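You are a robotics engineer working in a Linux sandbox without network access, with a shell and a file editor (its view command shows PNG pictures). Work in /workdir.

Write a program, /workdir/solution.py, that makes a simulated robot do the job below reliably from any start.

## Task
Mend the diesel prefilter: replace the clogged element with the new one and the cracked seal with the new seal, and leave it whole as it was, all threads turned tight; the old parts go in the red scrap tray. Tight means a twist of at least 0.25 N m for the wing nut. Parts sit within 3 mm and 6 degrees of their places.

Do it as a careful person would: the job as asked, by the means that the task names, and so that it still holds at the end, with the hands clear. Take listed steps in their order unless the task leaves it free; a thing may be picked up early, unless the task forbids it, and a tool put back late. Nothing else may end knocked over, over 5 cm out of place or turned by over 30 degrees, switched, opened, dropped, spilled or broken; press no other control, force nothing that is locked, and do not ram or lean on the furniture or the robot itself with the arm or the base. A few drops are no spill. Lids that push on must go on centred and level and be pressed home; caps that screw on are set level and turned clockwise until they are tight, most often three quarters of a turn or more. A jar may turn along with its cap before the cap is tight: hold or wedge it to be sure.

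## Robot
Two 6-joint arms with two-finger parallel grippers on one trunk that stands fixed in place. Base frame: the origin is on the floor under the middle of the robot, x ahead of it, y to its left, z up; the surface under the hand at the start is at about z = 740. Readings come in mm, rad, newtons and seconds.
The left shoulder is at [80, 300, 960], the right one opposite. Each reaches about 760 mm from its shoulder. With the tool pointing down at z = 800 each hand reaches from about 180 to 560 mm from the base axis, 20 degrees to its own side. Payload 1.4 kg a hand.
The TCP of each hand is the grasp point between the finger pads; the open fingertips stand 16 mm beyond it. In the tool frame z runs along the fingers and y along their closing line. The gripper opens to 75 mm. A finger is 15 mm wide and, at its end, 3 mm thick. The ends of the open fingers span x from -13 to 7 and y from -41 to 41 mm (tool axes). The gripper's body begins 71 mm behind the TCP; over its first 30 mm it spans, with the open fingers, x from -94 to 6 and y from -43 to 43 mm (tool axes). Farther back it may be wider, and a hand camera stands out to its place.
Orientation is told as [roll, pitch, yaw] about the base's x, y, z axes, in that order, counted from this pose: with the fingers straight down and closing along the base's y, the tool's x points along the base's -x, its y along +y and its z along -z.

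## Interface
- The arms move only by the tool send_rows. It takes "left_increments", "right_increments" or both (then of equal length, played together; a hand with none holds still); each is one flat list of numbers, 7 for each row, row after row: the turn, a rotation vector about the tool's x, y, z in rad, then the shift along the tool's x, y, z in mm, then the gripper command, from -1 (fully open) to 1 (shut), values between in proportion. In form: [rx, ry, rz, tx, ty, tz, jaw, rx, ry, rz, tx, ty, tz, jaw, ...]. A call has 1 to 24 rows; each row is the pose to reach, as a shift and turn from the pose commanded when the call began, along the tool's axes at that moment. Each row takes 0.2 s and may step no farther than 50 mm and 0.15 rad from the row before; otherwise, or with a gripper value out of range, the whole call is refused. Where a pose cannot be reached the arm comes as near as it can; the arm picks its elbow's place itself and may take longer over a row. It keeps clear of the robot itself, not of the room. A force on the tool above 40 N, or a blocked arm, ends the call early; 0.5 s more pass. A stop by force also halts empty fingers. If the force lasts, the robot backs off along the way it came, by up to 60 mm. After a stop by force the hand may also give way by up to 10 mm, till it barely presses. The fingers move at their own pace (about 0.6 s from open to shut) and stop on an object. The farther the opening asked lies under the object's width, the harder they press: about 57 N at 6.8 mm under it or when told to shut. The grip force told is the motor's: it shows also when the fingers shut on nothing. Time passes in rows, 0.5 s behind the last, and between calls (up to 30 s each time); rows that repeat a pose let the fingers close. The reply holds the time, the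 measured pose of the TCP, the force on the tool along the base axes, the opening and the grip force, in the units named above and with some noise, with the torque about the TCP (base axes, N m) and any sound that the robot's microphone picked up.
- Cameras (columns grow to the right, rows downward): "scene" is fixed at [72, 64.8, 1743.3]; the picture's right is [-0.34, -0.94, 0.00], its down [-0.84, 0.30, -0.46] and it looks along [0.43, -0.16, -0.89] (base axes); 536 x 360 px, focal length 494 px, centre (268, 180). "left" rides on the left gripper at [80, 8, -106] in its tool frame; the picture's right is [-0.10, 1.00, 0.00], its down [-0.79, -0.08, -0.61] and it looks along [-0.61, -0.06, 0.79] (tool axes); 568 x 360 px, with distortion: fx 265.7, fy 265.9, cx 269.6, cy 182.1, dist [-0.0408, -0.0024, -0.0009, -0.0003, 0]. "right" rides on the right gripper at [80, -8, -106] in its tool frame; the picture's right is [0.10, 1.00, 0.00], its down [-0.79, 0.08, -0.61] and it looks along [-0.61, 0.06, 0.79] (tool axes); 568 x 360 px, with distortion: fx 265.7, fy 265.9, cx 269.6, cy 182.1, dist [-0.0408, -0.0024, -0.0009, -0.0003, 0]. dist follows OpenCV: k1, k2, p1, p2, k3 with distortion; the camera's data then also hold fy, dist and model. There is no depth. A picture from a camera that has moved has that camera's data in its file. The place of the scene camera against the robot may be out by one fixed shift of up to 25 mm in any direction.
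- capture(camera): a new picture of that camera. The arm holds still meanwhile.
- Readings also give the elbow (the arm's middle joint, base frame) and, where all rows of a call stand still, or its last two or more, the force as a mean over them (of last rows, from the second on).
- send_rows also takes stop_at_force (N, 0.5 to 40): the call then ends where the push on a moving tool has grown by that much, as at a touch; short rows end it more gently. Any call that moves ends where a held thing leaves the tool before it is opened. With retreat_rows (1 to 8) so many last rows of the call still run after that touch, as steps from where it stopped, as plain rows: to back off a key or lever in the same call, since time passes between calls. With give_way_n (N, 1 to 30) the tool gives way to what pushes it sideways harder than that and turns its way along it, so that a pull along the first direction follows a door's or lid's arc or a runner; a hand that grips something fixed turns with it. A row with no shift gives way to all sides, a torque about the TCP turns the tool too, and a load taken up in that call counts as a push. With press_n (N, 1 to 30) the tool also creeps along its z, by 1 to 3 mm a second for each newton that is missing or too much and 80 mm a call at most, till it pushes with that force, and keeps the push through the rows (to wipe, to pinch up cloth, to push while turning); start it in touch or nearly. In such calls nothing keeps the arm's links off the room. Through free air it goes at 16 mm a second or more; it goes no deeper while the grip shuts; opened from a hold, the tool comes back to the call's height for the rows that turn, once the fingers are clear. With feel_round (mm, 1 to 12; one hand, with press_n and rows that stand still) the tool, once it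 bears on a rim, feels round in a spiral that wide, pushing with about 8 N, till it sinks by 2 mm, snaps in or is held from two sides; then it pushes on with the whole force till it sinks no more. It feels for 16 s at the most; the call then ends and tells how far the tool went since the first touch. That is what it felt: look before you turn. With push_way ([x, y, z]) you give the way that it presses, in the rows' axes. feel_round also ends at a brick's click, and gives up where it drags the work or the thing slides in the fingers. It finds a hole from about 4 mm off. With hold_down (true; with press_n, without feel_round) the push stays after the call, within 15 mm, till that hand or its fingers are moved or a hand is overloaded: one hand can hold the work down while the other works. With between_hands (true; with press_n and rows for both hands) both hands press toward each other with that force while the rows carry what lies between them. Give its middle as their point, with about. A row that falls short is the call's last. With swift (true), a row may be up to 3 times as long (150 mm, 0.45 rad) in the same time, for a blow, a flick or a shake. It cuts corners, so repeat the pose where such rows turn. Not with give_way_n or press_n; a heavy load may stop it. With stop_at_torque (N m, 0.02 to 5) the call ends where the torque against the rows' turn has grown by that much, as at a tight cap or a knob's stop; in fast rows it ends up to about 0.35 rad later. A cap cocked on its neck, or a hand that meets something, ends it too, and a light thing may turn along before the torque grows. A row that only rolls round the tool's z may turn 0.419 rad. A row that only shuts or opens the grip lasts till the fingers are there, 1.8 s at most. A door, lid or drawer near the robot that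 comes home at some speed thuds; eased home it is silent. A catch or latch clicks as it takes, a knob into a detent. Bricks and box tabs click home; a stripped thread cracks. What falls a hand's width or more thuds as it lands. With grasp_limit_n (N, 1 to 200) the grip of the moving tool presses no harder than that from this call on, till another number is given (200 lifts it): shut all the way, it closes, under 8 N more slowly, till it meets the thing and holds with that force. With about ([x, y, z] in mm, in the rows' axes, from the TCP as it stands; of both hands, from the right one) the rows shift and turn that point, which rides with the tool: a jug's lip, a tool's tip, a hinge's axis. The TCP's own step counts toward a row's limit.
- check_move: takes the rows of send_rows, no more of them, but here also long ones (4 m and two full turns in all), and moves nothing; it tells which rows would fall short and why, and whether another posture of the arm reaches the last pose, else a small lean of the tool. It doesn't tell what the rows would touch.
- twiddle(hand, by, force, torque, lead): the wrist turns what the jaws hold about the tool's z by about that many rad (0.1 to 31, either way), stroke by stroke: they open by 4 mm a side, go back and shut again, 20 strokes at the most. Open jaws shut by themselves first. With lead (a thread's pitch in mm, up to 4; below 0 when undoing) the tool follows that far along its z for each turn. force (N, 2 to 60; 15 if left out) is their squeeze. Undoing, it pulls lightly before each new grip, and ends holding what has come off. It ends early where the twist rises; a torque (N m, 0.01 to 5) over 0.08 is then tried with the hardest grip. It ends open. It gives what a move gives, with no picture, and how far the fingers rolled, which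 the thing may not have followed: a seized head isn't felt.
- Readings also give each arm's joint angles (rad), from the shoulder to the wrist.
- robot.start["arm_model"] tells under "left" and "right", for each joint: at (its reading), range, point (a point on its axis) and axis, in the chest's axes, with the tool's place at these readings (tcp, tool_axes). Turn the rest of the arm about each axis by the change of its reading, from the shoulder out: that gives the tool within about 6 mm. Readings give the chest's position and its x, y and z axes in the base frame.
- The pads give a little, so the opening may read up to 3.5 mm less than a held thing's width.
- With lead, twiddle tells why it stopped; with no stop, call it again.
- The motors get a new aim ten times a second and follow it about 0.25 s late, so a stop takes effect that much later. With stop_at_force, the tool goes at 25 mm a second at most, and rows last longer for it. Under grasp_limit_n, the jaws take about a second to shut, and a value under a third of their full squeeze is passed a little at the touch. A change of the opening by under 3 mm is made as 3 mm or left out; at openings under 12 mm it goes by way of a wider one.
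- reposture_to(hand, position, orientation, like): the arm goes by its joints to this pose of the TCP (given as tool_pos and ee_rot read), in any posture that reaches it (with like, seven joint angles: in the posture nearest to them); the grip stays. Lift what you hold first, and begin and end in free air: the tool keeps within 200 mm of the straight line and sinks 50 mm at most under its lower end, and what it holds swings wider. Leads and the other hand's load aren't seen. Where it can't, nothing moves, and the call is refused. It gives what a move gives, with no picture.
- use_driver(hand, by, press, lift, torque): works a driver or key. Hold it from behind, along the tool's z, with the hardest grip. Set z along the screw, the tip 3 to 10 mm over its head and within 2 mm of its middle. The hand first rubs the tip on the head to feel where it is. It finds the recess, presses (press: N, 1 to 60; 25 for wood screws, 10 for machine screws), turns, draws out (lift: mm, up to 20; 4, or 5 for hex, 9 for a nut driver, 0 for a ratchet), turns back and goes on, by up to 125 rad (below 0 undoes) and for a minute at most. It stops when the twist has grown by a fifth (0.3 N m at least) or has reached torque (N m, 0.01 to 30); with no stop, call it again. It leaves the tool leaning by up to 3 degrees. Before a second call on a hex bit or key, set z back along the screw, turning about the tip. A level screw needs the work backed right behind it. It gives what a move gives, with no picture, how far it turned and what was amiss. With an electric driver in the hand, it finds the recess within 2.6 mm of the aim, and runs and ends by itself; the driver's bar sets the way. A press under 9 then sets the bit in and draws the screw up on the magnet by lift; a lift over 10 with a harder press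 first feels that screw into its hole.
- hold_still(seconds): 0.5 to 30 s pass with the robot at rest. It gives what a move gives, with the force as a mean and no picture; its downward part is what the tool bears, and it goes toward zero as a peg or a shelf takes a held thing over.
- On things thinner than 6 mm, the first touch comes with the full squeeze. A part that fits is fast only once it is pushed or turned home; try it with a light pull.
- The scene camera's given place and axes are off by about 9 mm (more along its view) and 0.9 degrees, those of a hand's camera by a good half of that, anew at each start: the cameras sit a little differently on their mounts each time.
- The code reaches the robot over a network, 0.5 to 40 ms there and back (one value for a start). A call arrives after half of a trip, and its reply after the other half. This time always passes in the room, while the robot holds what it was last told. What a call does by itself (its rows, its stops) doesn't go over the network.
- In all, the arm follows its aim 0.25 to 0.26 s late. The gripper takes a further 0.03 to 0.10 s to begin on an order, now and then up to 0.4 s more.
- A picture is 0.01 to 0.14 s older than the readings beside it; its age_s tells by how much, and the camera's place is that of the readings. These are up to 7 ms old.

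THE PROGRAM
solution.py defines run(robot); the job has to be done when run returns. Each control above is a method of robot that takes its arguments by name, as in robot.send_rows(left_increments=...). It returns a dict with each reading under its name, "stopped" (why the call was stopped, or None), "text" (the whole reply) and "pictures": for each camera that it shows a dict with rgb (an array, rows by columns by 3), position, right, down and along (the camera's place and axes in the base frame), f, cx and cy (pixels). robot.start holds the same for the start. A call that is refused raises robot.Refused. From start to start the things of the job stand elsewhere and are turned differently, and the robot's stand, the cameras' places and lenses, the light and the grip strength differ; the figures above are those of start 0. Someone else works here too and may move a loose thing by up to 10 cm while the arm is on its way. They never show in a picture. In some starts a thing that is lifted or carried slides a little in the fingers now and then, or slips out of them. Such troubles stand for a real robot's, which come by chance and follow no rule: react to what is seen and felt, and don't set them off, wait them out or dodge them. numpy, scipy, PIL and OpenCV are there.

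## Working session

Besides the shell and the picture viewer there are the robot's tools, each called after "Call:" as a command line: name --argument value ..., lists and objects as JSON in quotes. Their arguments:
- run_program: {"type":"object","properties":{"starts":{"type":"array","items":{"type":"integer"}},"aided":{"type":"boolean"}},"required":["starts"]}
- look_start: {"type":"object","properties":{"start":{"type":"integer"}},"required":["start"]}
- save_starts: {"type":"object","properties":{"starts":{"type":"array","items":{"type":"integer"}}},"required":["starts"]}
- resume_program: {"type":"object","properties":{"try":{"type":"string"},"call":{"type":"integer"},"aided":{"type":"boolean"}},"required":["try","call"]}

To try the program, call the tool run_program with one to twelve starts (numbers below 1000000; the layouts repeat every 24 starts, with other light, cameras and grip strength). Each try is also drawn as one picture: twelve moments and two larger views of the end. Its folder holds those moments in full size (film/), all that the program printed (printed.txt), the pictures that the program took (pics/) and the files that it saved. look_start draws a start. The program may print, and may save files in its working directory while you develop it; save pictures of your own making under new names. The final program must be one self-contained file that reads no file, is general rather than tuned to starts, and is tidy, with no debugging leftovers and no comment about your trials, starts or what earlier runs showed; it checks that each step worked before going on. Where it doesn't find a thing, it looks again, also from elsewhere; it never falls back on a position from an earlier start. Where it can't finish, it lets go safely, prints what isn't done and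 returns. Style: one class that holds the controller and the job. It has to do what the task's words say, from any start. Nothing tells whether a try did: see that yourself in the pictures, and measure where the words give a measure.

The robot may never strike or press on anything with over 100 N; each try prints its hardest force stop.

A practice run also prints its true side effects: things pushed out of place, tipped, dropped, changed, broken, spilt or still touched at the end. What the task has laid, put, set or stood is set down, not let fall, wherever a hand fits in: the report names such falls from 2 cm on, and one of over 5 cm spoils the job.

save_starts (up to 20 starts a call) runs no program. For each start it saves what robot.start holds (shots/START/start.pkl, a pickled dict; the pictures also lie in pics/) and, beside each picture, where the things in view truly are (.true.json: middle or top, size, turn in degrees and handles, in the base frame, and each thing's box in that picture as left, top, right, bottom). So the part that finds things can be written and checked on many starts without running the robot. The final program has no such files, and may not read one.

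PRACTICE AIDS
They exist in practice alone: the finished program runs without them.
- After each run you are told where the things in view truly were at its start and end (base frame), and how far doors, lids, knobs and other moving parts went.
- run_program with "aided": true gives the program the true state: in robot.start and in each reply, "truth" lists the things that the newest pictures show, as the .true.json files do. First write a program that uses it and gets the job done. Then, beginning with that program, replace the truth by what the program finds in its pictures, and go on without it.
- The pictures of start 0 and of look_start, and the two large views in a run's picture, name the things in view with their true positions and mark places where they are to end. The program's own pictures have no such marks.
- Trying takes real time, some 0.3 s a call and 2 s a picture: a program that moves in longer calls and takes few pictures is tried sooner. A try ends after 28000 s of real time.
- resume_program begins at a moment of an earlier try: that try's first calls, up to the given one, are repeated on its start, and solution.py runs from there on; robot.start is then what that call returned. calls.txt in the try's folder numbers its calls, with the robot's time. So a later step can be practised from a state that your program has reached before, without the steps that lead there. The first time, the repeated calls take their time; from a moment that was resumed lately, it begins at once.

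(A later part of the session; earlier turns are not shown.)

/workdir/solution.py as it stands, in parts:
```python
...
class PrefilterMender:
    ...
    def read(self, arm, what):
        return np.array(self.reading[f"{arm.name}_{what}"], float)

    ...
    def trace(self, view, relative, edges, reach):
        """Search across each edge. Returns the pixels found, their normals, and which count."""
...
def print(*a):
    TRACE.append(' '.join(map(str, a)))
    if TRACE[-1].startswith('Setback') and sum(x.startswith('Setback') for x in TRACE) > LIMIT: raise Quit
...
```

Call:
run_program --starts '[273,270,257,156,269,274,276,277,278,279,280,281]' --aided true

```text
start 273: the program ran to its end; ended at 921 s after 554 calls; force stops 0; side effects: none; picture: runs/086_start273/film.png
truly, at the start (base frame, mm): new seal middle [272.0, -164.0, 755.0], turned -69.0 degrees; new element middle [321.0, -71.0, 770.0], turned 42.0 degrees; element collar middle [450.0, -50.0, 872.0], turned -90.0 degrees; filter bowl middle [450.0, -50.0, 842.0], turned -90.0 degrees; wing nut middle [450.0, -50.0, 899.0], turned -90.0 degrees; clogged element middle [450.0, -50.0, 833.0], turned -90.0 degrees; cracked seal middle [450.0, -50.0, 793.0], turned -90.0 degrees; scrap top [450.0, 220.0, 744.0], turned -90.0 degrees; red scrap tray middle [450.0, 220.0, 755.0], turned -90.0 degrees; seal rest middle [272.0, -164.0, 746.0], turned -69.0 degrees; leaflet middle [698.0, 33.0, 873.0], turned -105.0 degrees
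truly, at the end (base frame, mm): new seal middle [450.0, -50.0, 793.0], turned -176.0 degrees; new element middle [450.0, -50.0, 833.0], turned 56.0 degrees; element collar middle [450.0, -50.0, 872.0], turned 74.0 degrees; filter bowl middle [450.0, -50.0, 842.0], turned -92.0 degrees; wing nut middle [450.0, -50.0, 900.0], turned -157.0 degrees; clogged element middle [460.0, 268.0, 774.0], turned -19.0 degrees; cracked seal middle [451.0, 195.0, 747.0], turned -73.0 degrees; scrap top [450.0, 220.0, 744.0], turned -90.0 degrees; red scrap tray middle [450.0, 220.0, 755.0], turned -90.0 degrees; seal rest middle [270.0, -165.0, 746.0], turned -72.0 degrees
t=921 The wing nut is tightened with 0.40 N m. | The filter is mended.

start 270: the program ran to its end; ended at 959 s after 573 calls; force stops 0; side effects: none; picture: runs/086_start270/film.png
truly, at the start (base frame, mm): new seal middle [303.0, -242.0, 755.0], turned -121.0 degrees; new element middle [426.0, -324.0, 770.0], turned 15.0 degrees; element collar middle [400.0, -150.0, 872.0], turned -90.0 degrees; filter bowl middle [400.0, -150.0, 842.0], turned -90.0 degrees; wing nut middle [400.0, -150.0, 899.0], turned -90.0 degrees; clogged element middle [400.0, -150.0, 833.0], turned -90.0 degrees; cracked seal middle [400.0, -150.0, 793.0], turned -90.0 degrees; scrap top [400.0, 120.0, 744.0], turned -90.0 degrees; seal rest middle [303.0, -242.0, 746.0], turned -121.0 degrees; red scrap tray middle [400.0, 120.0, 755.0], turned -90.0 degrees; leaflet middle [677.0, -70.0, 873.0], turned -93.0 degrees
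truly, at the end (base frame, mm): new seal middle [400.0, -150.0, 793.0], turned 94.0 degrees; new element middle [401.0, -150.0, 833.0], turned -135.0 degrees; element collar middle [400.0, -151.0, 872.0], turned 89.0 degrees; filter bowl middle [400.0, -150.0, 842.0], turned 103.0 degrees; wing nut middle [400.0, -150.0, 900.0], turned 53.0 degrees; clogged element middle [404.0, 70.0, 774.0], turned -76.0 degrees; cracked seal middle [403.0, 170.0, 747.0], turned -177.0 degrees; scrap top [400.0, 120.0, 744.0], turned -90.0 degrees; seal rest middle [305.0, -245.0, 746.0], turned -124.0 degrees; red scrap tray middle [400.0, 120.0, 755.0], turned -90.0 degrees
t=958 The wing nut is tightened with 0.45 N m. | The filter is mended.

start 257: the program ran to its end; ended at 1072 s after 644 calls; force stops 0; side effects: none; picture: runs/086_start257/film.png
truly, at the start (base frame, mm): new seal middle [458.0, -102.0, 755.0], turned -60.0 degrees; new element middle [476.0, -238.0, 770.0], turned 29.0 degrees; element collar middle [450.0, 50.0, 872.0], turned -90.0 degrees; filter bowl middle [450.0, 50.0, 842.0], turned -90.0 degrees; wing nut middle [450.0, 50.0, 899.0], turned -90.0 degrees; clogged element middle [450.0, 50.0, 833.0], turned -90.0 degrees; cracked seal middle [450.0, 50.0, 793.0], turned -90.0 degrees; scrap top [450.0, 320.0, 744.0], turned -90.0 degrees; red scrap tray middle [450.0, 320.0, 755.0], turned -90.0 degrees; seal rest middle [458.0, -102.0, 746.0], turned -60.0 degrees; leaflet middle [672.0, 172.0, 873.0], turned -94.0 degrees
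truly, at the end (base frame, mm): new seal middle [450.0, 50.0, 793.0], turned 12.0 degrees; new element middle [450.0, 50.0, 833.0], turned 73.0 degrees; filter bowl middle [450.0, 50.0, 842.0], turned 121.0 degrees; wing nut middle [450.0, 50.0, 900.0], turned -2.0 degrees; red scrap tray middle [450.0, 320.0, 755.0], turned -90.0 degrees; seal rest middle [458.0, -102.0, 746.0], turned -60.0 degrees
t=1072 Setback: the fingers did not get hold of the old seal | The wing nut is tightened with 0.41 N m. | The filter is mended.

start 156: the program ran to its end; ended at 902 s after 547 calls; force stops 0; side effects: none; picture: runs/086_start156/film.png
truly, at the start (base frame, mm): new seal middle [456.0, -384.0, 755.0], turned -124.0 degrees; new element middle [504.0, -156.0, 770.0], turned -99.0 degrees; element collar middle [400.0, -150.0, 872.0], turned -90.0 degrees; filter bowl middle [400.0, -150.0, 842.0], turned -90.0 degrees; wing nut middle [400.0, -150.0, 899.0], turned -90.0 degrees; clogged element middle [400.0, -150.0, 833.0], turned -90.0 degrees; cracked seal middle [400.0, -150.0, 793.0], turned -90.0 degrees; scrap top [400.0, 120.0, 744.0], turned -90.0 degrees; seal rest middle [456.0, -384.0, 746.0], turned -124.0 degrees; red scrap tray middle [400.0, 120.0, 755.0], turned -90.0 degrees; leaflet middle [683.0, -221.0, 873.0], turned -90.0 degrees
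truly, at the end (base frame, mm): new seal middle [400.0, -150.0, 793.0], turned -76.0 degrees; new element middle [400.0, -150.0, 833.0], turned 111.0 degrees; element collar middle [400.0, -150.0, 872.0], turned 102.0 degrees; filter bowl middle [401.0, -150.0, 842.0], turned -93.0 degrees; wing nut middle [400.0, -150.0, 900.0], turned 54.0 degrees; clogged element middle [405.0, 71.0, 774.0], turned -77.0 degrees; cracked seal middle [402.0, 167.0, 747.0], turned -17.0 degrees; scrap top [400.0, 120.0, 744.0], turned -90.0 degrees; seal rest middle [456.0, -384.0, 746.0], turned -123.0 degrees; red scrap tray middle [400.0, 120.0, 755.0], turned -90.0 degrees
t=902 The wing nut is tightened with 0.41 N m. | The filter is mended.

start 269: the program ran to its end; ended at 931 s after 552 calls; force stops 0; side effects: none; picture: runs/086_start269/film.png
truly, at the start (base frame, mm): new seal middle [394.0, -293.0, 755.0], turned -56.0 degrees; new element middle [473.0, -279.0, 770.0], turned -89.0 degrees; element collar middle [450.0, -150.0, 872.0], turned -90.0 degrees; filter bowl middle [450.0, -150.0, 842.0], turned -90.0 degrees; wing nut middle [450.0, -150.0, 899.0], turned -90.0 degrees; clogged element middle [450.0, -150.0, 833.0], turned -90.0 degrees; cracked seal middle [450.0, -150.0, 793.0], turned -90.0 degrees; scrap top [450.0, 120.0, 744.0], turned -90.0 degrees; seal rest middle [394.0, -293.0, 746.0], turned -56.0 degrees; red scrap tray middle [450.0, 120.0, 755.0], turned -90.0 degrees; leaflet middle [647.0, -279.0, 873.0], turned -82.0 degrees
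truly, at the end (base frame, mm): new seal middle [450.0, -150.0, 793.0], turned -16.0 degrees; new element middle [450.0, -150.0, 833.0], turned -90.0 degrees; element collar middle [450.0, -151.0, 872.0], turned -89.0 degrees; filter bowl middle [451.0, -150.0, 842.0], turned -91.0 degrees; wing nut middle [450.0, -150.0, 900.0], turned -171.0 degrees; clogged element middle [433.0, 72.0, 774.0], turned 151.0 degrees; cracked seal middle [454.0, 143.0, 747.0], turned -92.0 degrees; scrap top [450.0, 120.0, 744.0], turned -90.0 degrees; seal rest middle [394.0, -293.0, 746.0], turned -56.0 degrees; leaflet middle [647.0, -279.0, 873.0], turned -82.0 degrees; red scrap tray middle [450.0, 120.0, 755.0], turned -90.0 degrees
t=931 The wing nut is tightened with 0.42 N m. | The filter is mended.

start 274: the program ran to its end; ended at 955 s after 580 calls; force stops 0; side effects: none; picture: runs/086_start274/film.png
truly, at the start (base frame, mm): new seal middle [266.0, -325.0, 755.0], turned -100.0 degrees; new element middle [440.0, -109.0, 770.0], turned -172.0 degrees; element collar middle [350.0, -150.0, 872.0], turned -90.0 degrees; filter bowl middle [350.0, -150.0, 842.0], turned -90.0 degrees; wing nut middle [350.0, -150.0, 899.0], turned -90.0 degrees; clogged element middle [350.0, -150.0, 833.0], turned -90.0 degrees; cracked seal middle [350.0, -150.0, 793.0], turned -90.0 degrees; scrap top [350.0, 120.0, 744.0], turned -90.0 degrees; seal rest middle [266.0, -325.0, 746.0], turned -100.0 degrees; red scrap tray middle [350.0, 120.0, 755.0], turned -90.0 degrees; leaflet middle [624.0, -110.0, 873.0], turned -97.0 degrees
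truly, at the end (base frame, mm): new seal middle [350.0, -150.0, 793.0], turned -100.0 degrees; new element middle [350.0, -151.0, 833.0], turned -156.0 degrees; element collar middle [351.0, -150.0, 872.0], turned -74.0 degrees; filter bowl middle [350.0, -150.0, 842.0], turned -91.0 degrees; wing nut middle [350.0, -150.0, 900.0], turned -157.0 degrees; clogged element middle [352.0, 74.0, 774.0], turned 90.0 degrees; cracked seal middle [368.0, 167.0, 747.0], turned -60.0 degrees; scrap top [350.0, 120.0, 744.0], turned -90.0 degrees; seal rest middle [265.0, -325.0, 746.0], turned -100.0 degrees; red scrap tray middle [350.0, 120.0, 755.0], turned -90.0 degrees
t=955 Setback: the new seal has slipped out of the fingers | The wing nut is tightened with 0.40 N m. | The filter is mended.

start 276: the program ran to its end; ended at 953 s after 575 calls; force stops 0; side effects: none; picture: runs/086_start276/film.png
truly, at the start (base frame, mm): new seal middle [456.0, -384.0, 755.0], turned -124.0 degrees; new element middle [504.0, -156.0, 770.0], turned -99.0 degrees; element collar middle [400.0, -150.0, 872.0], turned -90.0 degrees; filter bowl middle [400.0, -150.0, 842.0], turned -90.0 degrees; wing nut middle [400.0, -150.0, 899.0], turned -90.0 degrees; clogged element middle [400.0, -150.0, 833.0], turned -90.0 degrees; cracked seal middle [400.0, -150.0, 793.0], turned -90.0 degrees; scrap top [400.0, 120.0, 744.0], turned -90.0 degrees; seal rest middle [456.0, -384.0, 746.0], turned -124.0 degrees; red scrap tray middle [400.0, 120.0, 755.0], turned -90.0 degrees; leaflet middle [683.0, -221.0, 873.0], turned -90.0 degrees
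truly, at the end (base frame, mm): new seal middle [400.0, -150.0, 793.0], turned -75.0 degrees; new element middle [400.0, -151.0, 833.0], turned 109.0 degrees; element collar middle [400.0, -150.0, 872.0], turned 102.0 degrees; filter bowl middle [400.0, -150.0, 842.0], turned -92.0 degrees; wing nut middle [400.0, -150.0, 900.0], turned -127.0 degrees; clogged element middle [401.0, 72.0, 774.0], turned -76.0 degrees; cracked seal middle [401.0, 167.0, 747.0], turned -23.0 degrees; scrap top [400.0, 120.0, 744.0], turned -90.0 degrees; seal rest middle [456.0, -384.0, 746.0], turned -123.0 degrees; red scrap tray middle [400.0, 120.0, 755.0], turned -90.0 degrees
t=953 The wing nut is tightened with 0.43 N m. | The filter is mended.

start 277: the program ran to its end; ended at 909 s after 527 calls; force stops 0; side effects: none; picture: runs/086_start277/film.png
truly, at the start (base frame, mm): new seal middle [286.0, -172.0, 755.0], turned -57.0 degrees; new element middle [225.0, -47.0, 770.0], turned -166.0 degrees; element collar middle [400.0, 50.0, 872.0], turned -90.0 degrees; filter bowl middle [400.0, 50.0, 842.0], turned -90.0 degrees; wing nut middle [400.0, 50.0, 899.0], turned -90.0 degrees; clogged element middle [400.0, 50.0, 833.0], turned -90.0 degrees; cracked seal middle [400.0, 50.0, 793.0], turned -90.0 degrees; scrap top [400.0, 320.0, 744.0], turned -90.0 degrees; red scrap tray middle [400.0, 320.0, 755.0], turned -90.0 degrees; seal rest middle [286.0, -172.0, 746.0], turned -57.0 degrees; leaflet middle [597.0, 75.0, 873.0], turned -84.0 degrees
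truly, at the end (base frame, mm): new seal middle [400.0, 50.0, 793.0], turned -12.0 degrees; new element middle [400.0, 50.0, 833.0], turned -106.0 degrees; filter bowl middle [400.0, 50.0, 842.0], turned -95.0 degrees; wing nut middle [400.0, 50.0, 900.0], turned -11.0 degrees; clogged element middle [401.0, 273.0, 774.0], turned 101.0 degrees; cracked seal middle [398.0, 340.0, 747.0], turned 119.0 degrees; scrap top [400.0, 320.0, 744.0], turned -90.0 degrees; red scrap tray middle [400.0, 320.0, 755.0], turned -90.0 degrees; seal rest middle [285.0, -173.0, 746.0], turned -55.0 degrees
t=909 The wing nut is tightened with 0.46 N m. | The filter is mended.

start 278: the program ran to its end; ended at 980 s after 578 calls; force stops 0; side effects: none; picture: runs/086_start278/film.png
truly, at the start (base frame, mm): new seal middle [273.0, -70.0, 755.0], turned -122.0 degrees; new element middle [521.0, 61.0, 770.0], turned -180.0 degrees; element collar middle [450.0, 50.0, 872.0], turned -90.0 degrees; filter bowl middle [450.0, 50.0, 842.0], turned -90.0 degrees; wing nut middle [450.0, 50.0, 899.0], turned -90.0 degrees; clogged element middle [450.0, 50.0, 833.0], turned -90.0 degrees; cracked seal middle [450.0, 50.0, 793.0], turned -90.0 degrees; scrap top [450.0, 320.0, 744.0], turned -90.0 degrees; red scrap tray middle [450.0, 320.0, 755.0], turned -90.0 degrees; seal rest middle [273.0, -70.0, 746.0], turned -122.0 degrees; leaflet middle [720.0, 34.0, 873.0], turned -109.0 degrees
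truly, at the end (base frame, mm): new seal middle [450.0, 50.0, 793.0], turned 118.0 degrees; new element middle [451.0, 50.0, 833.0], turned -44.0 degrees; filter bowl middle [450.0, 51.0, 842.0], turned -92.0 degrees; wing nut middle [450.0, 50.0, 900.0], turned -5.0 degrees; clogged element middle [451.0, 363.0, 774.0], turned 166.0 degrees; cracked seal middle [453.0, 298.0, 747.0], turned -95.0 degrees; scrap top [450.0, 320.0, 744.0], turned -90.0 degrees; red scrap tray middle [450.0, 320.0, 755.0], turned -90.0 degrees; seal rest middle [274.0, -70.0, 746.0], turned -123.0 degrees
t=980 The wing nut is tightened with 0.41 N m. | The filter is mended.

start 279: the program ran to its end; ended at 896 s after 539 calls; force stops 0; side effects: none; picture: runs/086_start279/film.png
truly, at the start (base frame, mm): new seal middle [350.0, -163.0, 755.0], turned -80.0 degrees; new element middle [306.0, -49.0, 770.0], turned -173.0 degrees; filter bowl middle [400.0, 50.0, 842.0], turned -90.0 degrees; wing nut middle [400.0, 50.0, 899.0], turned -90.0 degrees; clogged element middle [400.0, 50.0, 833.0], turned -90.0 degrees; cracked seal middle [400.0, 50.0, 793.0], turned -90.0 degrees; scrap top [400.0, 320.0, 744.0], turned -90.0 degrees; red scrap tray middle [400.0, 320.0, 755.0], turned -90.0 degrees; seal rest middle [350.0, -163.0, 746.0], turned -80.0 degrees; leaflet middle [673.0, 10.0, 873.0], turned -86.0 degrees
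truly, at the end (base frame, mm): new seal middle [400.0, 50.0, 793.0], turned -54.0 degrees; new element middle [401.0, 50.0, 833.0], turned 158.0 degrees; filter bowl middle [400.0, 49.0, 842.0], turned 135.0 degrees; wing nut middle [400.0, 50.0, 900.0], turned -49.0 degrees; clogged element middle [399.0, 271.0, 774.0], turned -72.0 degrees; cracked seal middle [399.0, 343.0, 747.0], turned -19.0 degrees; scrap top [400.0, 320.0, 744.0], turned -90.0 degrees; red scrap tray middle [400.0, 320.0, 755.0], turned -90.0 degrees; seal rest middle [351.0, -163.0, 746.0], turned -81.0 degrees
t=896 The wing nut is tightened with 0.41 N m. | The filter is mended.

start 280: the program ran to its end; ended at 914 s after 546 calls; force stops 0; side effects: none; picture: runs/086_start280/film.png
truly, at the start (base frame, mm): new seal middle [362.0, -267.0, 755.0], turned -73.0 degrees; new element middle [391.0, -376.0, 770.0], turned 51.0 degrees; element collar middle [400.0, -100.0, 872.0], turned -90.0 degrees; filter bowl middle [400.0, -100.0, 842.0], turned -90.0 degrees; wing nut middle [400.0, -100.0, 899.0], turned -90.0 degrees; clogged element middle [400.0, -100.0, 833.0], turned -90.0 degrees; cracked seal middle [400.0, -100.0, 793.0], turned -90.0 degrees; scrap top [400.0, 170.0, 744.0], turned -90.0 degrees; seal rest middle [362.0, -267.0, 746.0], turned -73.0 degrees; red scrap tray middle [400.0, 170.0, 755.0], turned -90.0 degrees; leaflet middle [626.0, 26.0, 873.0], turned -86.0 degrees
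truly, at the end (base frame, mm): new seal middle [400.0, -100.0, 793.0], turned -70.0 degrees; new element middle [401.0, -100.0, 833.0], turned 140.0 degrees; element collar middle [401.0, -100.0, 872.0], turned -106.0 degrees; filter bowl middle [401.0, -100.0, 842.0], turned -17.0 degrees; wing nut middle [400.0, -100.0, 900.0], turned -158.0 degrees; clogged element middle [402.0, 120.0, 774.0], turned 149.0 degrees; cracked seal middle [403.0, 184.0, 747.0], turned -59.0 degrees; scrap top [400.0, 170.0, 744.0], turned -90.0 degrees; seal rest middle [363.0, -266.0, 746.0], turned -73.0 degrees; red scrap tray middle [400.0, 170.0, 755.0], turned -90.0 degrees
t=914 Setback: the new element or something near it has moved | The wing nut is tightened with 0.40 N m. | The filter is mended.

start 281: the program ran to its end; ended at 933 s after 559 calls; force stops 0; side effects: none; picture: runs/086_start281/film.png
truly, at the start (base frame, mm): new seal middle [458.0, -102.0, 755.0], turned -60.0 degrees; new element middle [476.0, -238.0, 770.0], turned 29.0 degrees; element collar middle [450.0, 50.0, 872.0], turned -90.0 degrees; filter bowl middle [450.0, 50.0, 842.0], turned -90.0 degrees; wing nut middle [450.0, 50.0, 899.0], turned -90.0 degrees; clogged element middle [450.0, 50.0, 833.0], turned -90.0 degrees; cracked seal middle [450.0, 50.0, 793.0], turned -90.0 degrees; scrap top [450.0, 320.0, 744.0], turned -90.0 degrees; red scrap tray middle [450.0, 320.0, 755.0], turned -90.0 degrees; seal rest middle [458.0, -102.0, 746.0], turned -60.0 degrees; leaflet middle [672.0, 172.0, 873.0], turned -94.0 degrees
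truly, at the end (base frame, mm): new seal middle [450.0, 50.0, 793.0], turned -61.0 degrees; new element middle [450.0, 50.0, 833.0], turned 103.0 degrees; filter bowl middle [450.0, 50.0, 842.0], turned -178.0 degrees; wing nut middle [450.0, 50.0, 900.0], turned 27.0 degrees; clogged element middle [452.0, 367.0, 774.0], turned 168.0 degrees; cracked seal middle [450.0, 297.0, 747.0], turned -42.0 degrees; scrap top [450.0, 320.0, 744.0], turned -90.0 degrees; red scrap tray middle [450.0, 320.0, 755.0], turned -90.0 degrees; seal rest middle [458.0, -103.0, 746.0], turned -60.0 degrees
t=933 Setback: the bowl or something near it has moved | The wing nut is tightened with 0.41 N m. | The filter is mended.
```

```bash
cd /workdir && cat src/[1-9]*.py > solution.py; cat > dev/tw.py <<'E'
import sys,glob,numpy as np
for d in sorted(glob.glob(f'/workdir/runs/{sys.argv[1]}*')):
    T=open(d+'/trace.txt').read().splitlines(); tw=[l for l in T if l.startswith('TWIST')]
    a=np.array([list(map(float,x.split('/'))) for x in tw[0].split()[2:]]); b=a[a[:,1]<=-2]; b=b[:np.argmax(b[:,0])+1] if len(b) else b
    k=[i for i,l in enumerate(T) if 'STEP screw_on' in l][0]
    print(d[-3:],'FINAL %.2f'%(np.mean(b[:,0]+.045*b[:,1]) if len(b) else a[:,0].max()),'looks',sum('onstud nut' in l for l in T[k:]),' '.join('%.0f/%.0f'%(100*m,-y) for m,y in a))
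E
python dev/tw.py 086; grep -E 'old (seal|element)' runs/086_start257/trace.txt | tail -22 | cut -c1-190
```

```text
156 FINAL 0.42 looks 7 17/-0 27/-0 38/-0 49/1 53/1 52/1 53/1 52/2 52/2 54/2 52/2 49/3 58/3 46/3 38/3 40/3 39/3 29/3 21/3
257 FINAL 0.48 looks 7 13/-0 29/-0 38/-0 46/-0 51/1 57/1 54/1 57/1 57/2 58/2 54/2 56/2 48/3 48/3 45/3 35/3 20/3 17/3 16/3
269 FINAL 0.54 looks 7 18/-0 30/-0 43/-0 57/1 59/1 62/2 64/2 68/3 68/4
270 FINAL 0.56 looks 7 22/-0 38/-0 40/-0 52/1 57/1 62/2 68/2 60/3 60/3 63/3 57/3 53/4
273 FINAL 0.45 looks 7 17/-0 25/-0 45/-0 48/-0 57/-0 56/1 54/1 50/2 55/2 62/3 55/3 59/3 43/3 46/4
274 FINAL 0.52 looks 7 12/-0 33/-0 48/-0 57/-0 62/1 65/2 65/3 67/4
276 FINAL 0.49 looks 7 18/-0 34/-0 47/-0 50/1 54/1 55/1 57/2 57/2 59/2 57/2 54/3 51/3 49/3 48/3 48/3 43/4
277 FINAL 0.53 looks 7 20/-0 26/-0 46/-0 54/-0 56/1 62/1 59/2 70/3 70/4
278 FINAL 0.47 looks 7 16/-0 26/-0 48/-0 52/1 55/2 58/3 62/3 65/4
279 FINAL 0.47 looks 7 16/-0 32/-0 54/-0 53/1 53/2 59/2 63/3 64/4
280 FINAL 0.49 looks 7 17/-0 34/-0 47/1 58/1 60/2 63/2 60/3 60/3 66/4
281 FINAL 0.55 looks 7 17/-0 27/-0 45/-0 57/1 53/1 66/2 67/3 64/4
173 t298 PICK old element left grip 0 cost 6.3
185 t323 load old element [0.48 0.90 86] change 2.1 1 open 39.4 at [  1.8 318.9  78.3] lean 1 err [-1.2  2.9  1.8] tilt 2
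187 t326 let go old element off [ 0.7 -0.1  2. ] F [-3.4 -1.9  3.2]
197 t337 measure old element True [0.87 0.94 90] at [  3.5 318.1  34.4] lean 1 err [0.5 2.1 0.4] tilt 0
210 t358 onstud old seal True [0.72 0.67 41] at [ 0.4 -0.2 63.5] lean 2 err [0.4 0.8 1.5] tilt 0
216 t368 onstud old seal True [0.73 0.69 43] at [ 0.3 -0.1 63.7] lean 2 err [0.3 0.9 1.7] tilt 0
216 t368 PICK old seal left grip 18 cost 11.2
Setback: the fingers did not get hold of the old seal
231 t390 onstud old seal True [0.74 0.75 50] at [-1.9  1.3 61.5] lean 18 err [0.1 0.3 0.5] tilt 17
245 t412 onstud old seal True [0.72 0.79 48] at [ 0.6 -1.  62.3] lean 10 err [ 0.6 -0.   0.8] tilt 10
263 t438 onstud old seal True [0.70 0.73 46] at [ 0.5  0.2 64.3] lean 2 err [0.5 0.2 0.8] tilt 2
269 t449 onstud old seal True [0.73 0.68 44] at [ 0.6 -0.1 63.9] lean 2 err [ 0.6 -0.1  0.4] tilt 2
269 t449 PICK old seal left grip 1 cost 11.0
281 t474 load old seal [0.53 0.98 46] change 2.3 5 open 8.1 at [ -2.3 246.1  58.8] lean 21 err [-1.3  1.1 -0.7] tilt 21
284 t478 load old seal [0.50 0.87 40] change 0.2 1 open 8.1 at [ -1.1 223.7  63.6] lean 26 err [-0.1  0.7 -0.9] tilt 26
286 t480 let go old seal off [ 0.3 -0.8 11.8] F [ 1.5 -0.4  0.2]
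295 t492 measure old seal True [0.81 0.79 56] at [  5.1 223.8   7.7] lean 0 err [1.1 1.8 0.7] tilt 0
315 t530 spot old seal False 
324 t541 spot old seal False 
399 t671 spot old seal False 
588 t1024 measure old element True [0.87 0.94 90] at [  4.1 317.2  34.6] lean 1 err [1.1 1.2 0.6] tilt 0
594 t1028 measure old seal True [0.86 0.68 53] at [  6.5 223.5   5.9] lean 0 err [ 2.5  1.5 -1.1] tilt 0
```

View /workdir/runs/086_start257/film.png

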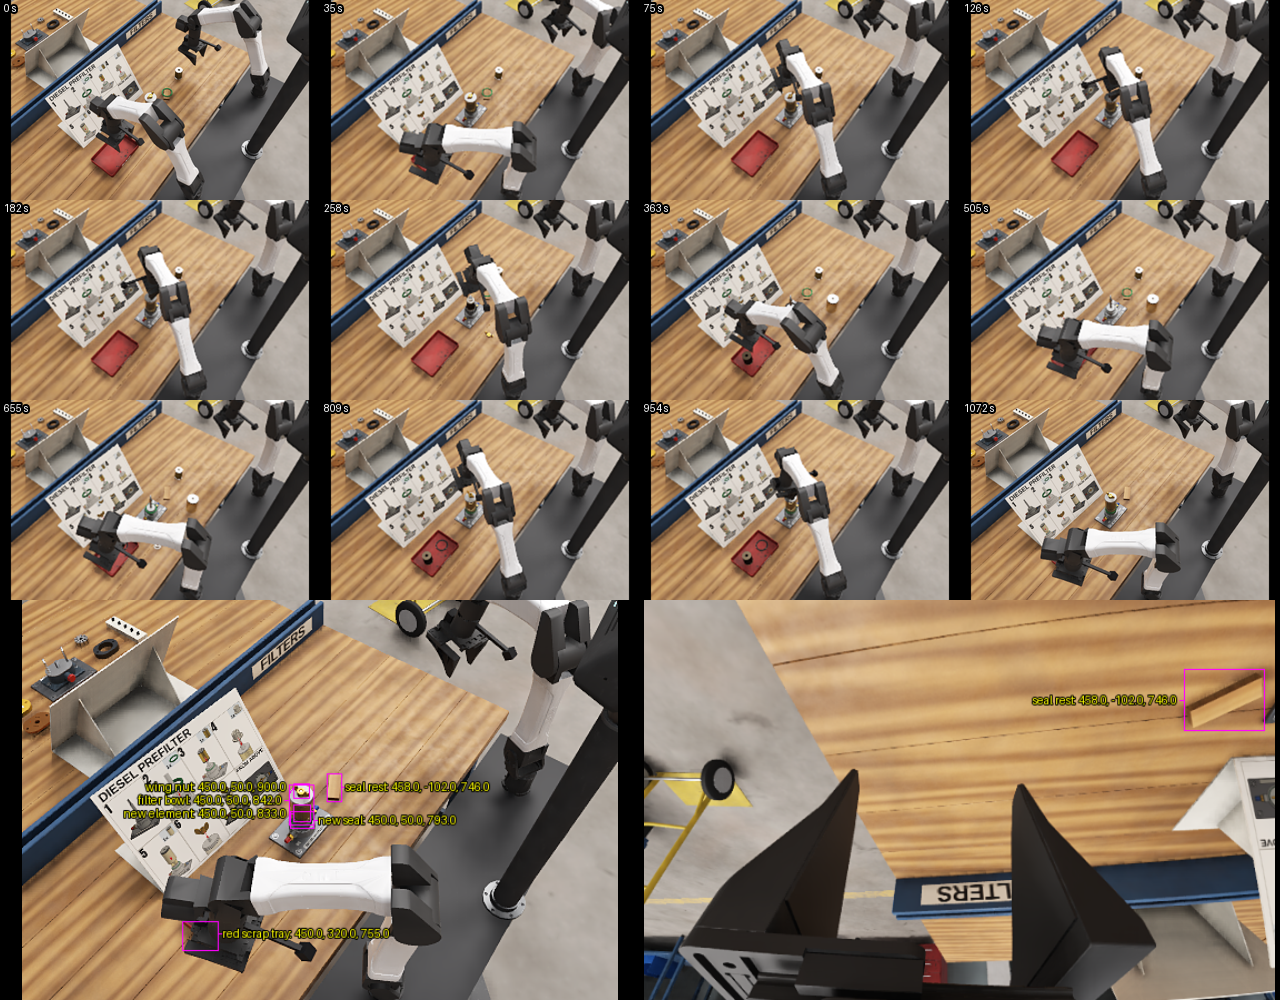

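```bash
cd /workdir && cat src/[1-9]*.py > solution.py && python -m py_compile solution.py && cp -r src src_087 && md5sum solution.py && awk 'length($0)>110' solution.py
```

```text
38a47f08daaa9d3d9abc850d41e2d65d  solution.py
```

Call:
run_program --starts '[312,313,314,315,316,317,318,319,320,321,322,323]' --aided false

```text
start 312: the program ran to its end; ended at 885 s after 529 calls; force stops 0; side effects: none; picture: runs/087_start312/film.png
truly, at the start (base frame, mm): new seal middle [472.0, -271.0, 755.0], turned -96.0 degrees; new element middle [381.0, -235.0, 770.0], turned 101.0 degrees; filter bowl middle [500.0, -150.0, 842.0], turned -90.0 degrees; wing nut middle [500.0, -150.0, 899.0], turned -90.0 degrees; clogged element middle [500.0, -150.0, 833.0], turned -90.0 degrees; cracked seal middle [500.0, -150.0, 793.0], turned -90.0 degrees; scrap top [500.0, 120.0, 744.0], turned -90.0 degrees; seal rest middle [472.0, -271.0, 746.0], turned -96.0 degrees; red scrap tray middle [500.0, 120.0, 755.0], turned -90.0 degrees; leaflet middle [735.0, -116.0, 873.0], turned -79.0 degrees
truly, at the end (base frame, mm): new seal middle [500.0, -150.0, 793.0], turned -65.0 degrees; new element middle [500.0, -150.0, 833.0], turned 86.0 degrees; element collar middle [500.0, -150.0, 872.0], turned 122.0 degrees; filter bowl middle [500.0, -150.0, 842.0], turned -96.0 degrees; wing nut middle [500.0, -150.0, 900.0], turned 55.0 degrees; clogged element middle [482.0, 69.0, 774.0], turned -64.0 degrees; cracked seal middle [501.0, 165.0, 747.0], turned -38.0 degrees; scrap top [500.0, 120.0, 744.0], turned -90.0 degrees; seal rest middle [471.0, -271.0, 746.0], turned -96.0 degrees
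The wing nut is tightened with 0.42 N m.
The filter is mended.

start 313: the program ran to its end; ended at 880 s after 520 calls; force stops 0; side effects: none; picture: runs/087_start313/film.png
truly, at the start (base frame, mm): new seal middle [419.0, -300.0, 755.0], turned -125.0 degrees; new element middle [442.0, -158.0, 770.0], turned 75.0 degrees; filter bowl middle [400.0, -50.0, 842.0], turned -90.0 degrees; wing nut middle [400.0, -50.0, 899.0], turned -90.0 degrees; clogged element middle [400.0, -50.0, 833.0], turned -90.0 degrees; cracked seal middle [400.0, -50.0, 793.0], turned -90.0 degrees; scrap top [400.0, 220.0, 744.0], turned -90.0 degrees; seal rest middle [419.0, -300.0, 746.0], turned -125.0 degrees; red scrap tray middle [400.0, 220.0, 755.0], turned -90.0 degrees; leaflet middle [666.0, -55.0, 873.0], turned -91.0 degrees
truly, at the end (base frame, mm): new seal middle [400.0, -50.0, 793.0], turned -161.0 degrees; new element middle [400.0, -50.0, 833.0], turned -60.0 degrees; element collar middle [400.0, -50.0, 872.0], turned 132.0 degrees; filter bowl middle [400.0, -50.0, 842.0], turned 42.0 degrees; wing nut middle [400.0, -50.0, 900.0], turned 70.0 degrees; clogged element middle [401.0, 271.0, 774.0], turned -18.0 degrees; cracked seal middle [400.0, 195.0, 747.0], turned -54.0 degrees; scrap top [400.0, 220.0, 744.0], turned -90.0 degrees; seal rest middle [418.0, -300.0, 746.0], turned -126.0 degrees; red scrap tray middle [400.0, 220.0, 755.0], turned -90.0 degrees
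The wing nut is tightened with 0.40 N m.
The filter is mended.

start 314: the program ran to its end; ended at 976 s after 576 calls; force stops 0; side effects: none; picture: runs/087_start314/film.png
truly, at the start (base frame, mm): new seal middle [486.0, -179.0, 755.0], turned -99.0 degrees; new element middle [475.0, 150.0, 770.0], turned -39.0 degrees; filter bowl middle [450.0, 50.0, 842.0], turned -90.0 degrees; wing nut middle [450.0, 50.0, 899.0], turned -90.0 degrees; clogged element middle [450.0, 50.0, 833.0], turned -90.0 degrees; cracked seal middle [450.0, 50.0, 793.0], turned -90.0 degrees; scrap top [450.0, 320.0, 744.0], turned -90.0 degrees; red scrap tray middle [450.0, 320.0, 755.0], turned -90.0 degrees; seal rest middle [486.0, -179.0, 746.0], turned -99.0 degrees; leaflet middle [675.0, 84.0, 873.0], turned -102.0 degrees
truly, at the end (base frame, mm): new seal middle [450.0, 50.0, 793.0], turned 120.0 degrees; new element middle [450.0, 50.0, 833.0], turned 102.0 degrees; filter bowl middle [450.0, 49.0, 842.0], turned -94.0 degrees; wing nut middle [450.0, 50.0, 900.0], turned -2.0 degrees; clogged element middle [450.0, 366.0, 774.0], turned 165.0 degrees; cracked seal middle [447.0, 298.0, 747.0], turned -48.0 degrees; scrap top [450.0, 320.0, 744.0], turned -90.0 degrees; red scrap tray middle [450.0, 320.0, 755.0], turned -90.0 degrees; seal rest middle [487.0, -179.0, 746.0], turned -99.0 degrees
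Setback: the bowl or something near it has moved
The wing nut is tightened with 0.43 N m.
The filter is mended.

start 315: the program ran to its end; ended at 902 s after 520 calls; force stops 0; side effects: none; picture: runs/087_start315/film.png
truly, at the start (base frame, mm): new seal middle [270.0, -262.0, 755.0], turned -112.0 degrees; new element middle [286.0, -176.0, 770.0], turned 70.0 degrees; element collar middle [400.0, -100.0, 872.0], turned -90.0 degrees; filter bowl middle [400.0, -100.0, 842.0], turned -90.0 degrees; wing nut middle [400.0, -100.0, 899.0], turned -90.0 degrees; clogged element middle [400.0, -100.0, 833.0], turned -90.0 degrees; cracked seal middle [400.0, -100.0, 793.0], turned -90.0 degrees; scrap top [400.0, 170.0, 744.0], turned -90.0 degrees; red scrap tray middle [400.0, 170.0, 755.0], turned -90.0 degrees; seal rest middle [270.0, -262.0, 746.0], turned -112.0 degrees; leaflet middle [652.0, -167.0, 873.0], turned -74.0 degrees
truly, at the end (base frame, mm): new seal middle [400.0, -100.0, 793.0], turned 141.0 degrees; new element middle [400.0, -100.0, 833.0], turned -92.0 degrees; element collar middle [400.0, -100.0, 872.0], turned 125.0 degrees; filter bowl middle [400.0, -101.0, 842.0], turned -97.0 degrees; wing nut middle [400.0, -100.0, 900.0], turned -148.0 degrees; clogged element middle [382.0, 129.0, 774.0], turned -70.0 degrees; cracked seal middle [405.0, 188.0, 747.0], turned -52.0 degrees; scrap top [400.0, 170.0, 744.0], turned -90.0 degrees; seal rest middle [270.0, -262.0, 746.0], turned -112.0 degrees; red scrap tray middle [400.0, 170.0, 755.0], turned -90.0 degrees
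The wing nut is tightened with 0.41 N m.
The filter is mended.

start 316: the program ran to its end; ended at 905 s after 511 calls; force stops 0; side effects: none; picture: runs/087_start316/film.png
truly, at the start (base frame, mm): new seal middle [246.0, -221.0, 755.0], turned -63.0 degrees; new element middle [356.0, -201.0, 770.0], turned -28.0 degrees; element collar middle [400.0, -100.0, 872.0], turned -90.0 degrees; filter bowl middle [400.0, -100.0, 842.0], turned -90.0 degrees; wing nut middle [400.0, -100.0, 899.0], turned -90.0 degrees; clogged element middle [400.0, -100.0, 833.0], turned -90.0 degrees; cracked seal middle [400.0, -100.0, 793.0], turned -90.0 degrees; scrap top [400.0, 170.0, 744.0], turned -90.0 degrees; red scrap tray middle [400.0, 170.0, 755.0], turned -90.0 degrees; seal rest middle [246.0, -221.0, 746.0], turned -63.0 degrees; leaflet middle [689.0, 24.0, 873.0], turned -98.0 degrees
truly, at the end (base frame, mm): new seal middle [400.0, -100.0, 793.0], turned 145.0 degrees; new element middle [400.0, -100.0, 833.0], turned 138.0 degrees; element collar middle [400.0, -99.0, 872.0], turned 60.0 degrees; filter bowl middle [400.0, -101.0, 842.0], turned 59.0 degrees; wing nut middle [400.0, -100.0, 900.0], turned -153.0 degrees; clogged element middle [404.0, 124.0, 774.0], turned -60.0 degrees; cracked seal middle [396.0, 194.0, 747.0], turned -56.0 degrees; scrap top [400.0, 170.0, 744.0], turned -90.0 degrees; seal rest middle [246.0, -221.0, 746.0], turned -63.0 degrees; red scrap tray middle [400.0, 170.0, 755.0], turned -90.0 degrees
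Setback: the new element or something near it has moved
The wing nut is tightened with 0.42 N m.
The filter is mended.

start 317: the program ran to its end; ended at 910 s after 549 calls; force stops 0; side effects: none; picture: runs/087_start317/film.png
truly, at the start (base frame, mm): new seal middle [394.0, -293.0, 755.0], turned -56.0 degrees; new element middle [473.0, -279.0, 770.0], turned -89.0 degrees; element collar middle [450.0, -150.0, 872.0], turned -90.0 degrees; filter bowl middle [450.0, -150.0, 842.0], turned -90.0 degrees; wing nut middle [450.0, -150.0, 899.0], turned -90.0 degrees; clogged element middle [450.0, -150.0, 833.0], turned -90.0 degrees; cracked seal middle [450.0, -150.0, 793.0], turned -90.0 degrees; scrap top [450.0, 120.0, 744.0], turned -90.0 degrees; seal rest middle [394.0, -293.0, 746.0], turned -56.0 degrees; red scrap tray middle [450.0, 120.0, 755.0], turned -90.0 degrees; leaflet middle [647.0, -279.0, 873.0], turned -82.0 degrees
truly, at the end (base frame, mm): new seal middle [450.0, -150.0, 793.0], turned -41.0 degrees; new element middle [451.0, -150.0, 833.0], turned -90.0 degrees; element collar middle [450.0, -149.0, 872.0], turned -29.0 degrees; filter bowl middle [451.0, -150.0, 842.0], turned -89.0 degrees; wing nut middle [450.0, -150.0, 900.0], turned -164.0 degrees; clogged element middle [453.0, 75.0, 774.0], turned -73.0 degrees; cracked seal middle [453.0, 140.0, 747.0], turned -69.0 degrees; scrap top [450.0, 120.0, 744.0], turned -90.0 degrees; seal rest middle [394.0, -293.0, 746.0], turned -56.0 degrees; leaflet middle [647.0, -279.0, 873.0], turned -82.0 degrees; red scrap tray middle [450.0, 120.0, 755.0], turned -90.0 degrees
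The wing nut is tightened with 0.43 N m.
The filter is mended.

start 318: the program ran to its end; ended at 877 s after 496 calls; force stops 0; side effects: none; picture: runs/087_start318/film.png
truly, at the start (base frame, mm): new seal middle [303.0, -242.0, 755.0], turned -121.0 degrees; new element middle [426.0, -324.0, 770.0], turned 15.0 degrees; element collar middle [400.0, -150.0, 872.0], turned -90.0 degrees; filter bowl middle [400.0, -150.0, 842.0], turned -90.0 degrees; wing nut middle [400.0, -150.0, 899.0], turned -90.0 degrees; clogged element middle [400.0, -150.0, 833.0], turned -90.0 degrees; cracked seal middle [400.0, -150.0, 793.0], turned -90.0 degrees; scrap top [400.0, 120.0, 744.0], turned -90.0 degrees; seal rest middle [303.0, -242.0, 746.0], turned -121.0 degrees; red scrap tray middle [400.0, 120.0, 755.0], turned -90.0 degrees; leaflet middle [677.0, -70.0, 873.0], turned -93.0 degrees
truly, at the end (base frame, mm): new seal middle [400.0, -150.0, 793.0], turned -77.0 degrees; new element middle [400.0, -150.0, 833.0], turned 60.0 degrees; element collar middle [400.0, -151.0, 872.0], turned -90.0 degrees; filter bowl middle [400.0, -151.0, 842.0], turned 88.0 degrees; wing nut middle [400.0, -150.0, 900.0], turned 58.0 degrees; clogged element middle [401.0, 69.0, 774.0], turned -75.0 degrees; cracked seal middle [418.0, 168.0, 747.0], turned -66.0 degrees; scrap top [400.0, 120.0, 744.0], turned -90.0 degrees; seal rest middle [305.0, -245.0, 746.0], turned -124.0 degrees; red scrap tray middle [400.0, 120.0, 755.0], turned -90.0 degrees
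The wing nut is tightened with 0.41 N m.
The filter is mended.

start 319: the program ran to its end; ended at 906 s after 518 calls; force stops 0; side effects: none; picture: runs/087_start319/film.png
truly, at the start (base frame, mm): new seal middle [263.0, -232.0, 755.0], turned -75.0 degrees; new element middle [537.0, -311.0, 770.0], turned 70.0 degrees; element collar middle [450.0, -150.0, 872.0], turned -90.0 degrees; filter bowl middle [450.0, -150.0, 842.0], turned -90.0 degrees; wing nut middle [450.0, -150.0, 899.0], turned -90.0 degrees; clogged element middle [450.0, -150.0, 833.0], turned -90.0 degrees; cracked seal middle [450.0, -150.0, 793.0], turned -90.0 degrees; scrap top [450.0, 120.0, 744.0], turned -90.0 degrees; seal rest middle [263.0, -232.0, 746.0], turned -75.0 degrees; red scrap tray middle [450.0, 120.0, 755.0], turned -90.0 degrees; leaflet middle [721.0, -115.0, 873.0], turned -91.0 degrees
truly, at the end (base frame, mm): new seal middle [450.0, -150.0, 793.0], turned 74.0 degrees; new element middle [450.0, -150.0, 833.0], turned 71.0 degrees; element collar middle [450.0, -150.0, 872.0], turned -90.0 degrees; filter bowl middle [450.0, -151.0, 842.0], turned -90.0 degrees; wing nut middle [450.0, -150.0, 900.0], turned -167.0 degrees; clogged element middle [434.0, 74.0, 774.0], turned 75.0 degrees; cracked seal middle [469.0, 168.0, 747.0], turned -69.0 degrees; scrap top [450.0, 120.0, 744.0], turned -90.0 degrees; seal rest middle [263.0, -232.0, 746.0], turned -75.0 degrees; red scrap tray middle [450.0, 120.0, 755.0], turned -90.0 degrees
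The wing nut is tightened with 0.41 N m.
The filter is mended.

start 320: the program ran to its end; ended at 892 s after 524 calls; force stops 0; side effects: none; picture: runs/087_start320/film.png
truly, at the start (base frame, mm): new seal middle [288.0, -197.0, 755.0], turned -93.0 degrees; new element middle [544.0, -343.0, 770.0], turned -120.0 degrees; element collar middle [450.0, -50.0, 872.0], turned -90.0 degrees; filter bowl middle [450.0, -50.0, 842.0], turned -90.0 degrees; wing nut middle [450.0, -50.0, 899.0], turned -90.0 degrees; clogged element middle [450.0, -50.0, 833.0], turned -90.0 degrees; cracked seal middle [450.0, -50.0, 793.0], turned -90.0 degrees; scrap top [450.0, 220.0, 744.0], turned -90.0 degrees; red scrap tray middle [450.0, 220.0, 755.0], turned -90.0 degrees; seal rest middle [288.0, -197.0, 746.0], turned -93.0 degrees; leaflet middle [744.0, 29.0, 873.0], turned -100.0 degrees
truly, at the end (base frame, mm): new seal middle [450.0, -50.0, 793.0], turned -30.0 degrees; new element middle [450.0, -50.0, 833.0], turned 132.0 degrees; element collar middle [450.0, -50.0, 872.0], turned -93.0 degrees; filter bowl middle [450.0, -50.0, 842.0], turned 101.0 degrees; wing nut middle [450.0, -50.0, 900.0], turned -155.0 degrees; clogged element middle [454.0, 262.0, 774.0], turned -21.0 degrees; cracked seal middle [453.0, 194.0, 747.0], turned -66.0 degrees; scrap top [450.0, 220.0, 744.0], turned -90.0 degrees; seal rest middle [286.0, -197.0, 746.0], turned -90.0 degrees; red scrap tray middle [450.0, 220.0, 755.0], turned -90.0 degrees
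The wing nut is tightened with 0.42 N m.
The filter is mended.

start 321: the program ran to its end; ended at 893 s after 513 calls; force stops 0; side effects: none; picture: runs/087_start321/film.png
truly, at the start (base frame, mm): new seal middle [272.0, -164.0, 755.0], turned -69.0 degrees; new element middle [321.0, -71.0, 770.0], turned 42.0 degrees; element collar middle [450.0, -50.0, 872.0], turned -90.0 degrees; filter bowl middle [450.0, -50.0, 842.0], turned -90.0 degrees; wing nut middle [450.0, -50.0, 899.0], turned -90.0 degrees; clogged element middle [450.0, -50.0, 833.0], turned -90.0 degrees; cracked seal middle [450.0, -50.0, 793.0], turned -90.0 degrees; scrap top [450.0, 220.0, 744.0], turned -90.0 degrees; red scrap tray middle [450.0, 220.0, 755.0], turned -90.0 degrees; seal rest middle [272.0, -164.0, 746.0], turned -69.0 degrees; leaflet middle [698.0, 33.0, 873.0], turned -105.0 degrees
truly, at the end (base frame, mm): new seal middle [450.0, -51.0, 793.0], turned 112.0 degrees; new element middle [450.0, -50.0, 833.0], turned 56.0 degrees; element collar middle [450.0, -50.0, 872.0], turned 58.0 degrees; filter bowl middle [450.0, -50.0, 842.0], turned 94.0 degrees; wing nut middle [450.0, -50.0, 900.0], turned -154.0 degrees; clogged element middle [450.0, 263.0, 774.0], turned -2.0 degrees; cracked seal middle [455.0, 198.0, 747.0], turned 120.0 degrees; scrap top [450.0, 220.0, 744.0], turned -90.0 degrees; seal rest middle [272.0, -164.0, 746.0], turned -69.0 degrees; red scrap tray middle [450.0, 220.0, 755.0], turned -90.0 degrees
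The wing nut is tightened with 0.43 N m.
The filter is mended.

start 322: the program ran to its end; ended at 889 s after 531 calls; force stops 0; side effects: none; picture: runs/087_start322/film.png
truly, at the start (base frame, mm): new seal middle [266.0, -325.0, 755.0], turned -100.0 degrees; new element middle [440.0, -109.0, 770.0], turned -172.0 degrees; element collar middle [350.0, -150.0, 872.0], turned -90.0 degrees; filter bowl middle [350.0, -150.0, 842.0], turned -90.0 degrees; wing nut middle [350.0, -150.0, 899.0], turned -90.0 degrees; clogged element middle [350.0, -150.0, 833.0], turned -90.0 degrees; cracked seal middle [350.0, -150.0, 793.0], turned -90.0 degrees; scrap top [350.0, 120.0, 744.0], turned -90.0 degrees; seal rest middle [266.0, -325.0, 746.0], turned -100.0 degrees; red scrap tray middle [350.0, 120.0, 755.0], turned -90.0 degrees; leaflet middle [624.0, -110.0, 873.0], turned -97.0 degrees
truly, at the end (base frame, mm): new seal middle [350.0, -150.0, 793.0], turned 59.0 degrees; new element middle [350.0, -149.0, 833.0], turned 176.0 degrees; element collar middle [351.0, -150.0, 872.0], turned -104.0 degrees; filter bowl middle [350.0, -149.0, 842.0], turned -91.0 degrees; wing nut middle [350.0, -150.0, 900.0], turned -153.0 degrees; clogged element middle [349.0, 74.0, 774.0], turned -60.0 degrees; cracked seal middle [350.0, 146.0, 747.0], turned -106.0 degrees; scrap top [350.0, 120.0, 744.0], turned -90.0 degrees; seal rest middle [266.0, -325.0, 746.0], turned -100.0 degrees; red scrap tray middle [350.0, 120.0, 755.0], turned -90.0 degrees
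Setback: the new element or something near it has moved
The wing nut is tightened with 0.41 N m.
The filter is mended.

start 323: the program ran to its end; ended at 934 s after 545 calls; force stops 0; side effects: none; picture: runs/087_start323/film.png
truly, at the start (base frame, mm): new seal middle [490.0, -374.0, 755.0], turned -72.0 degrees; new element middle [406.0, -264.0, 770.0], turned -155.0 degrees; filter bowl middle [500.0, -150.0, 842.0], turned -90.0 degrees; wing nut middle [500.0, -150.0, 899.0], turned -90.0 degrees; clogged element middle [500.0, -150.0, 833.0], turned -90.0 degrees; cracked seal middle [500.0, -150.0, 793.0], turned -90.0 degrees; scrap top [500.0, 120.0, 744.0], turned -90.0 degrees; seal rest middle [490.0, -374.0, 746.0], turned -72.0 degrees; red scrap tray middle [500.0, 120.0, 755.0], turned -90.0 degrees; leaflet middle [708.0, -65.0, 873.0], turned -99.0 degrees
truly, at the end (base frame, mm): new seal middle [501.0, -150.0, 793.0], turned -91.0 degrees; new element middle [500.0, -150.0, 833.0], turned 57.0 degrees; element collar middle [501.0, -150.0, 872.0], turned -17.0 degrees; filter bowl middle [501.0, -151.0, 842.0], turned -93.0 degrees; wing nut middle [500.0, -150.0, 900.0], turned -124.0 degrees; clogged element middle [489.0, 70.0, 774.0], turned -62.0 degrees; cracked seal middle [511.0, 140.0, 747.0], turned 157.0 degrees; scrap top [500.0, 120.0, 744.0], turned -90.0 degrees; seal rest middle [490.0, -374.0, 746.0], turned -72.0 degrees
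The wing nut is tightened with 0.44 N m.
The filter is mended.
```

```bash
cd /workdir && md5sum solution.py && cat src/[1-9]*.py | md5sum && wc -l solution.py && ls runs | tail -3
```

```text
38a47f08daaa9d3d9abc850d41e2d65d  solution.py
38a47f08daaa9d3d9abc850d41e2d65d  -
2187 solution.py
087_start321
087_start322
087_start323
```

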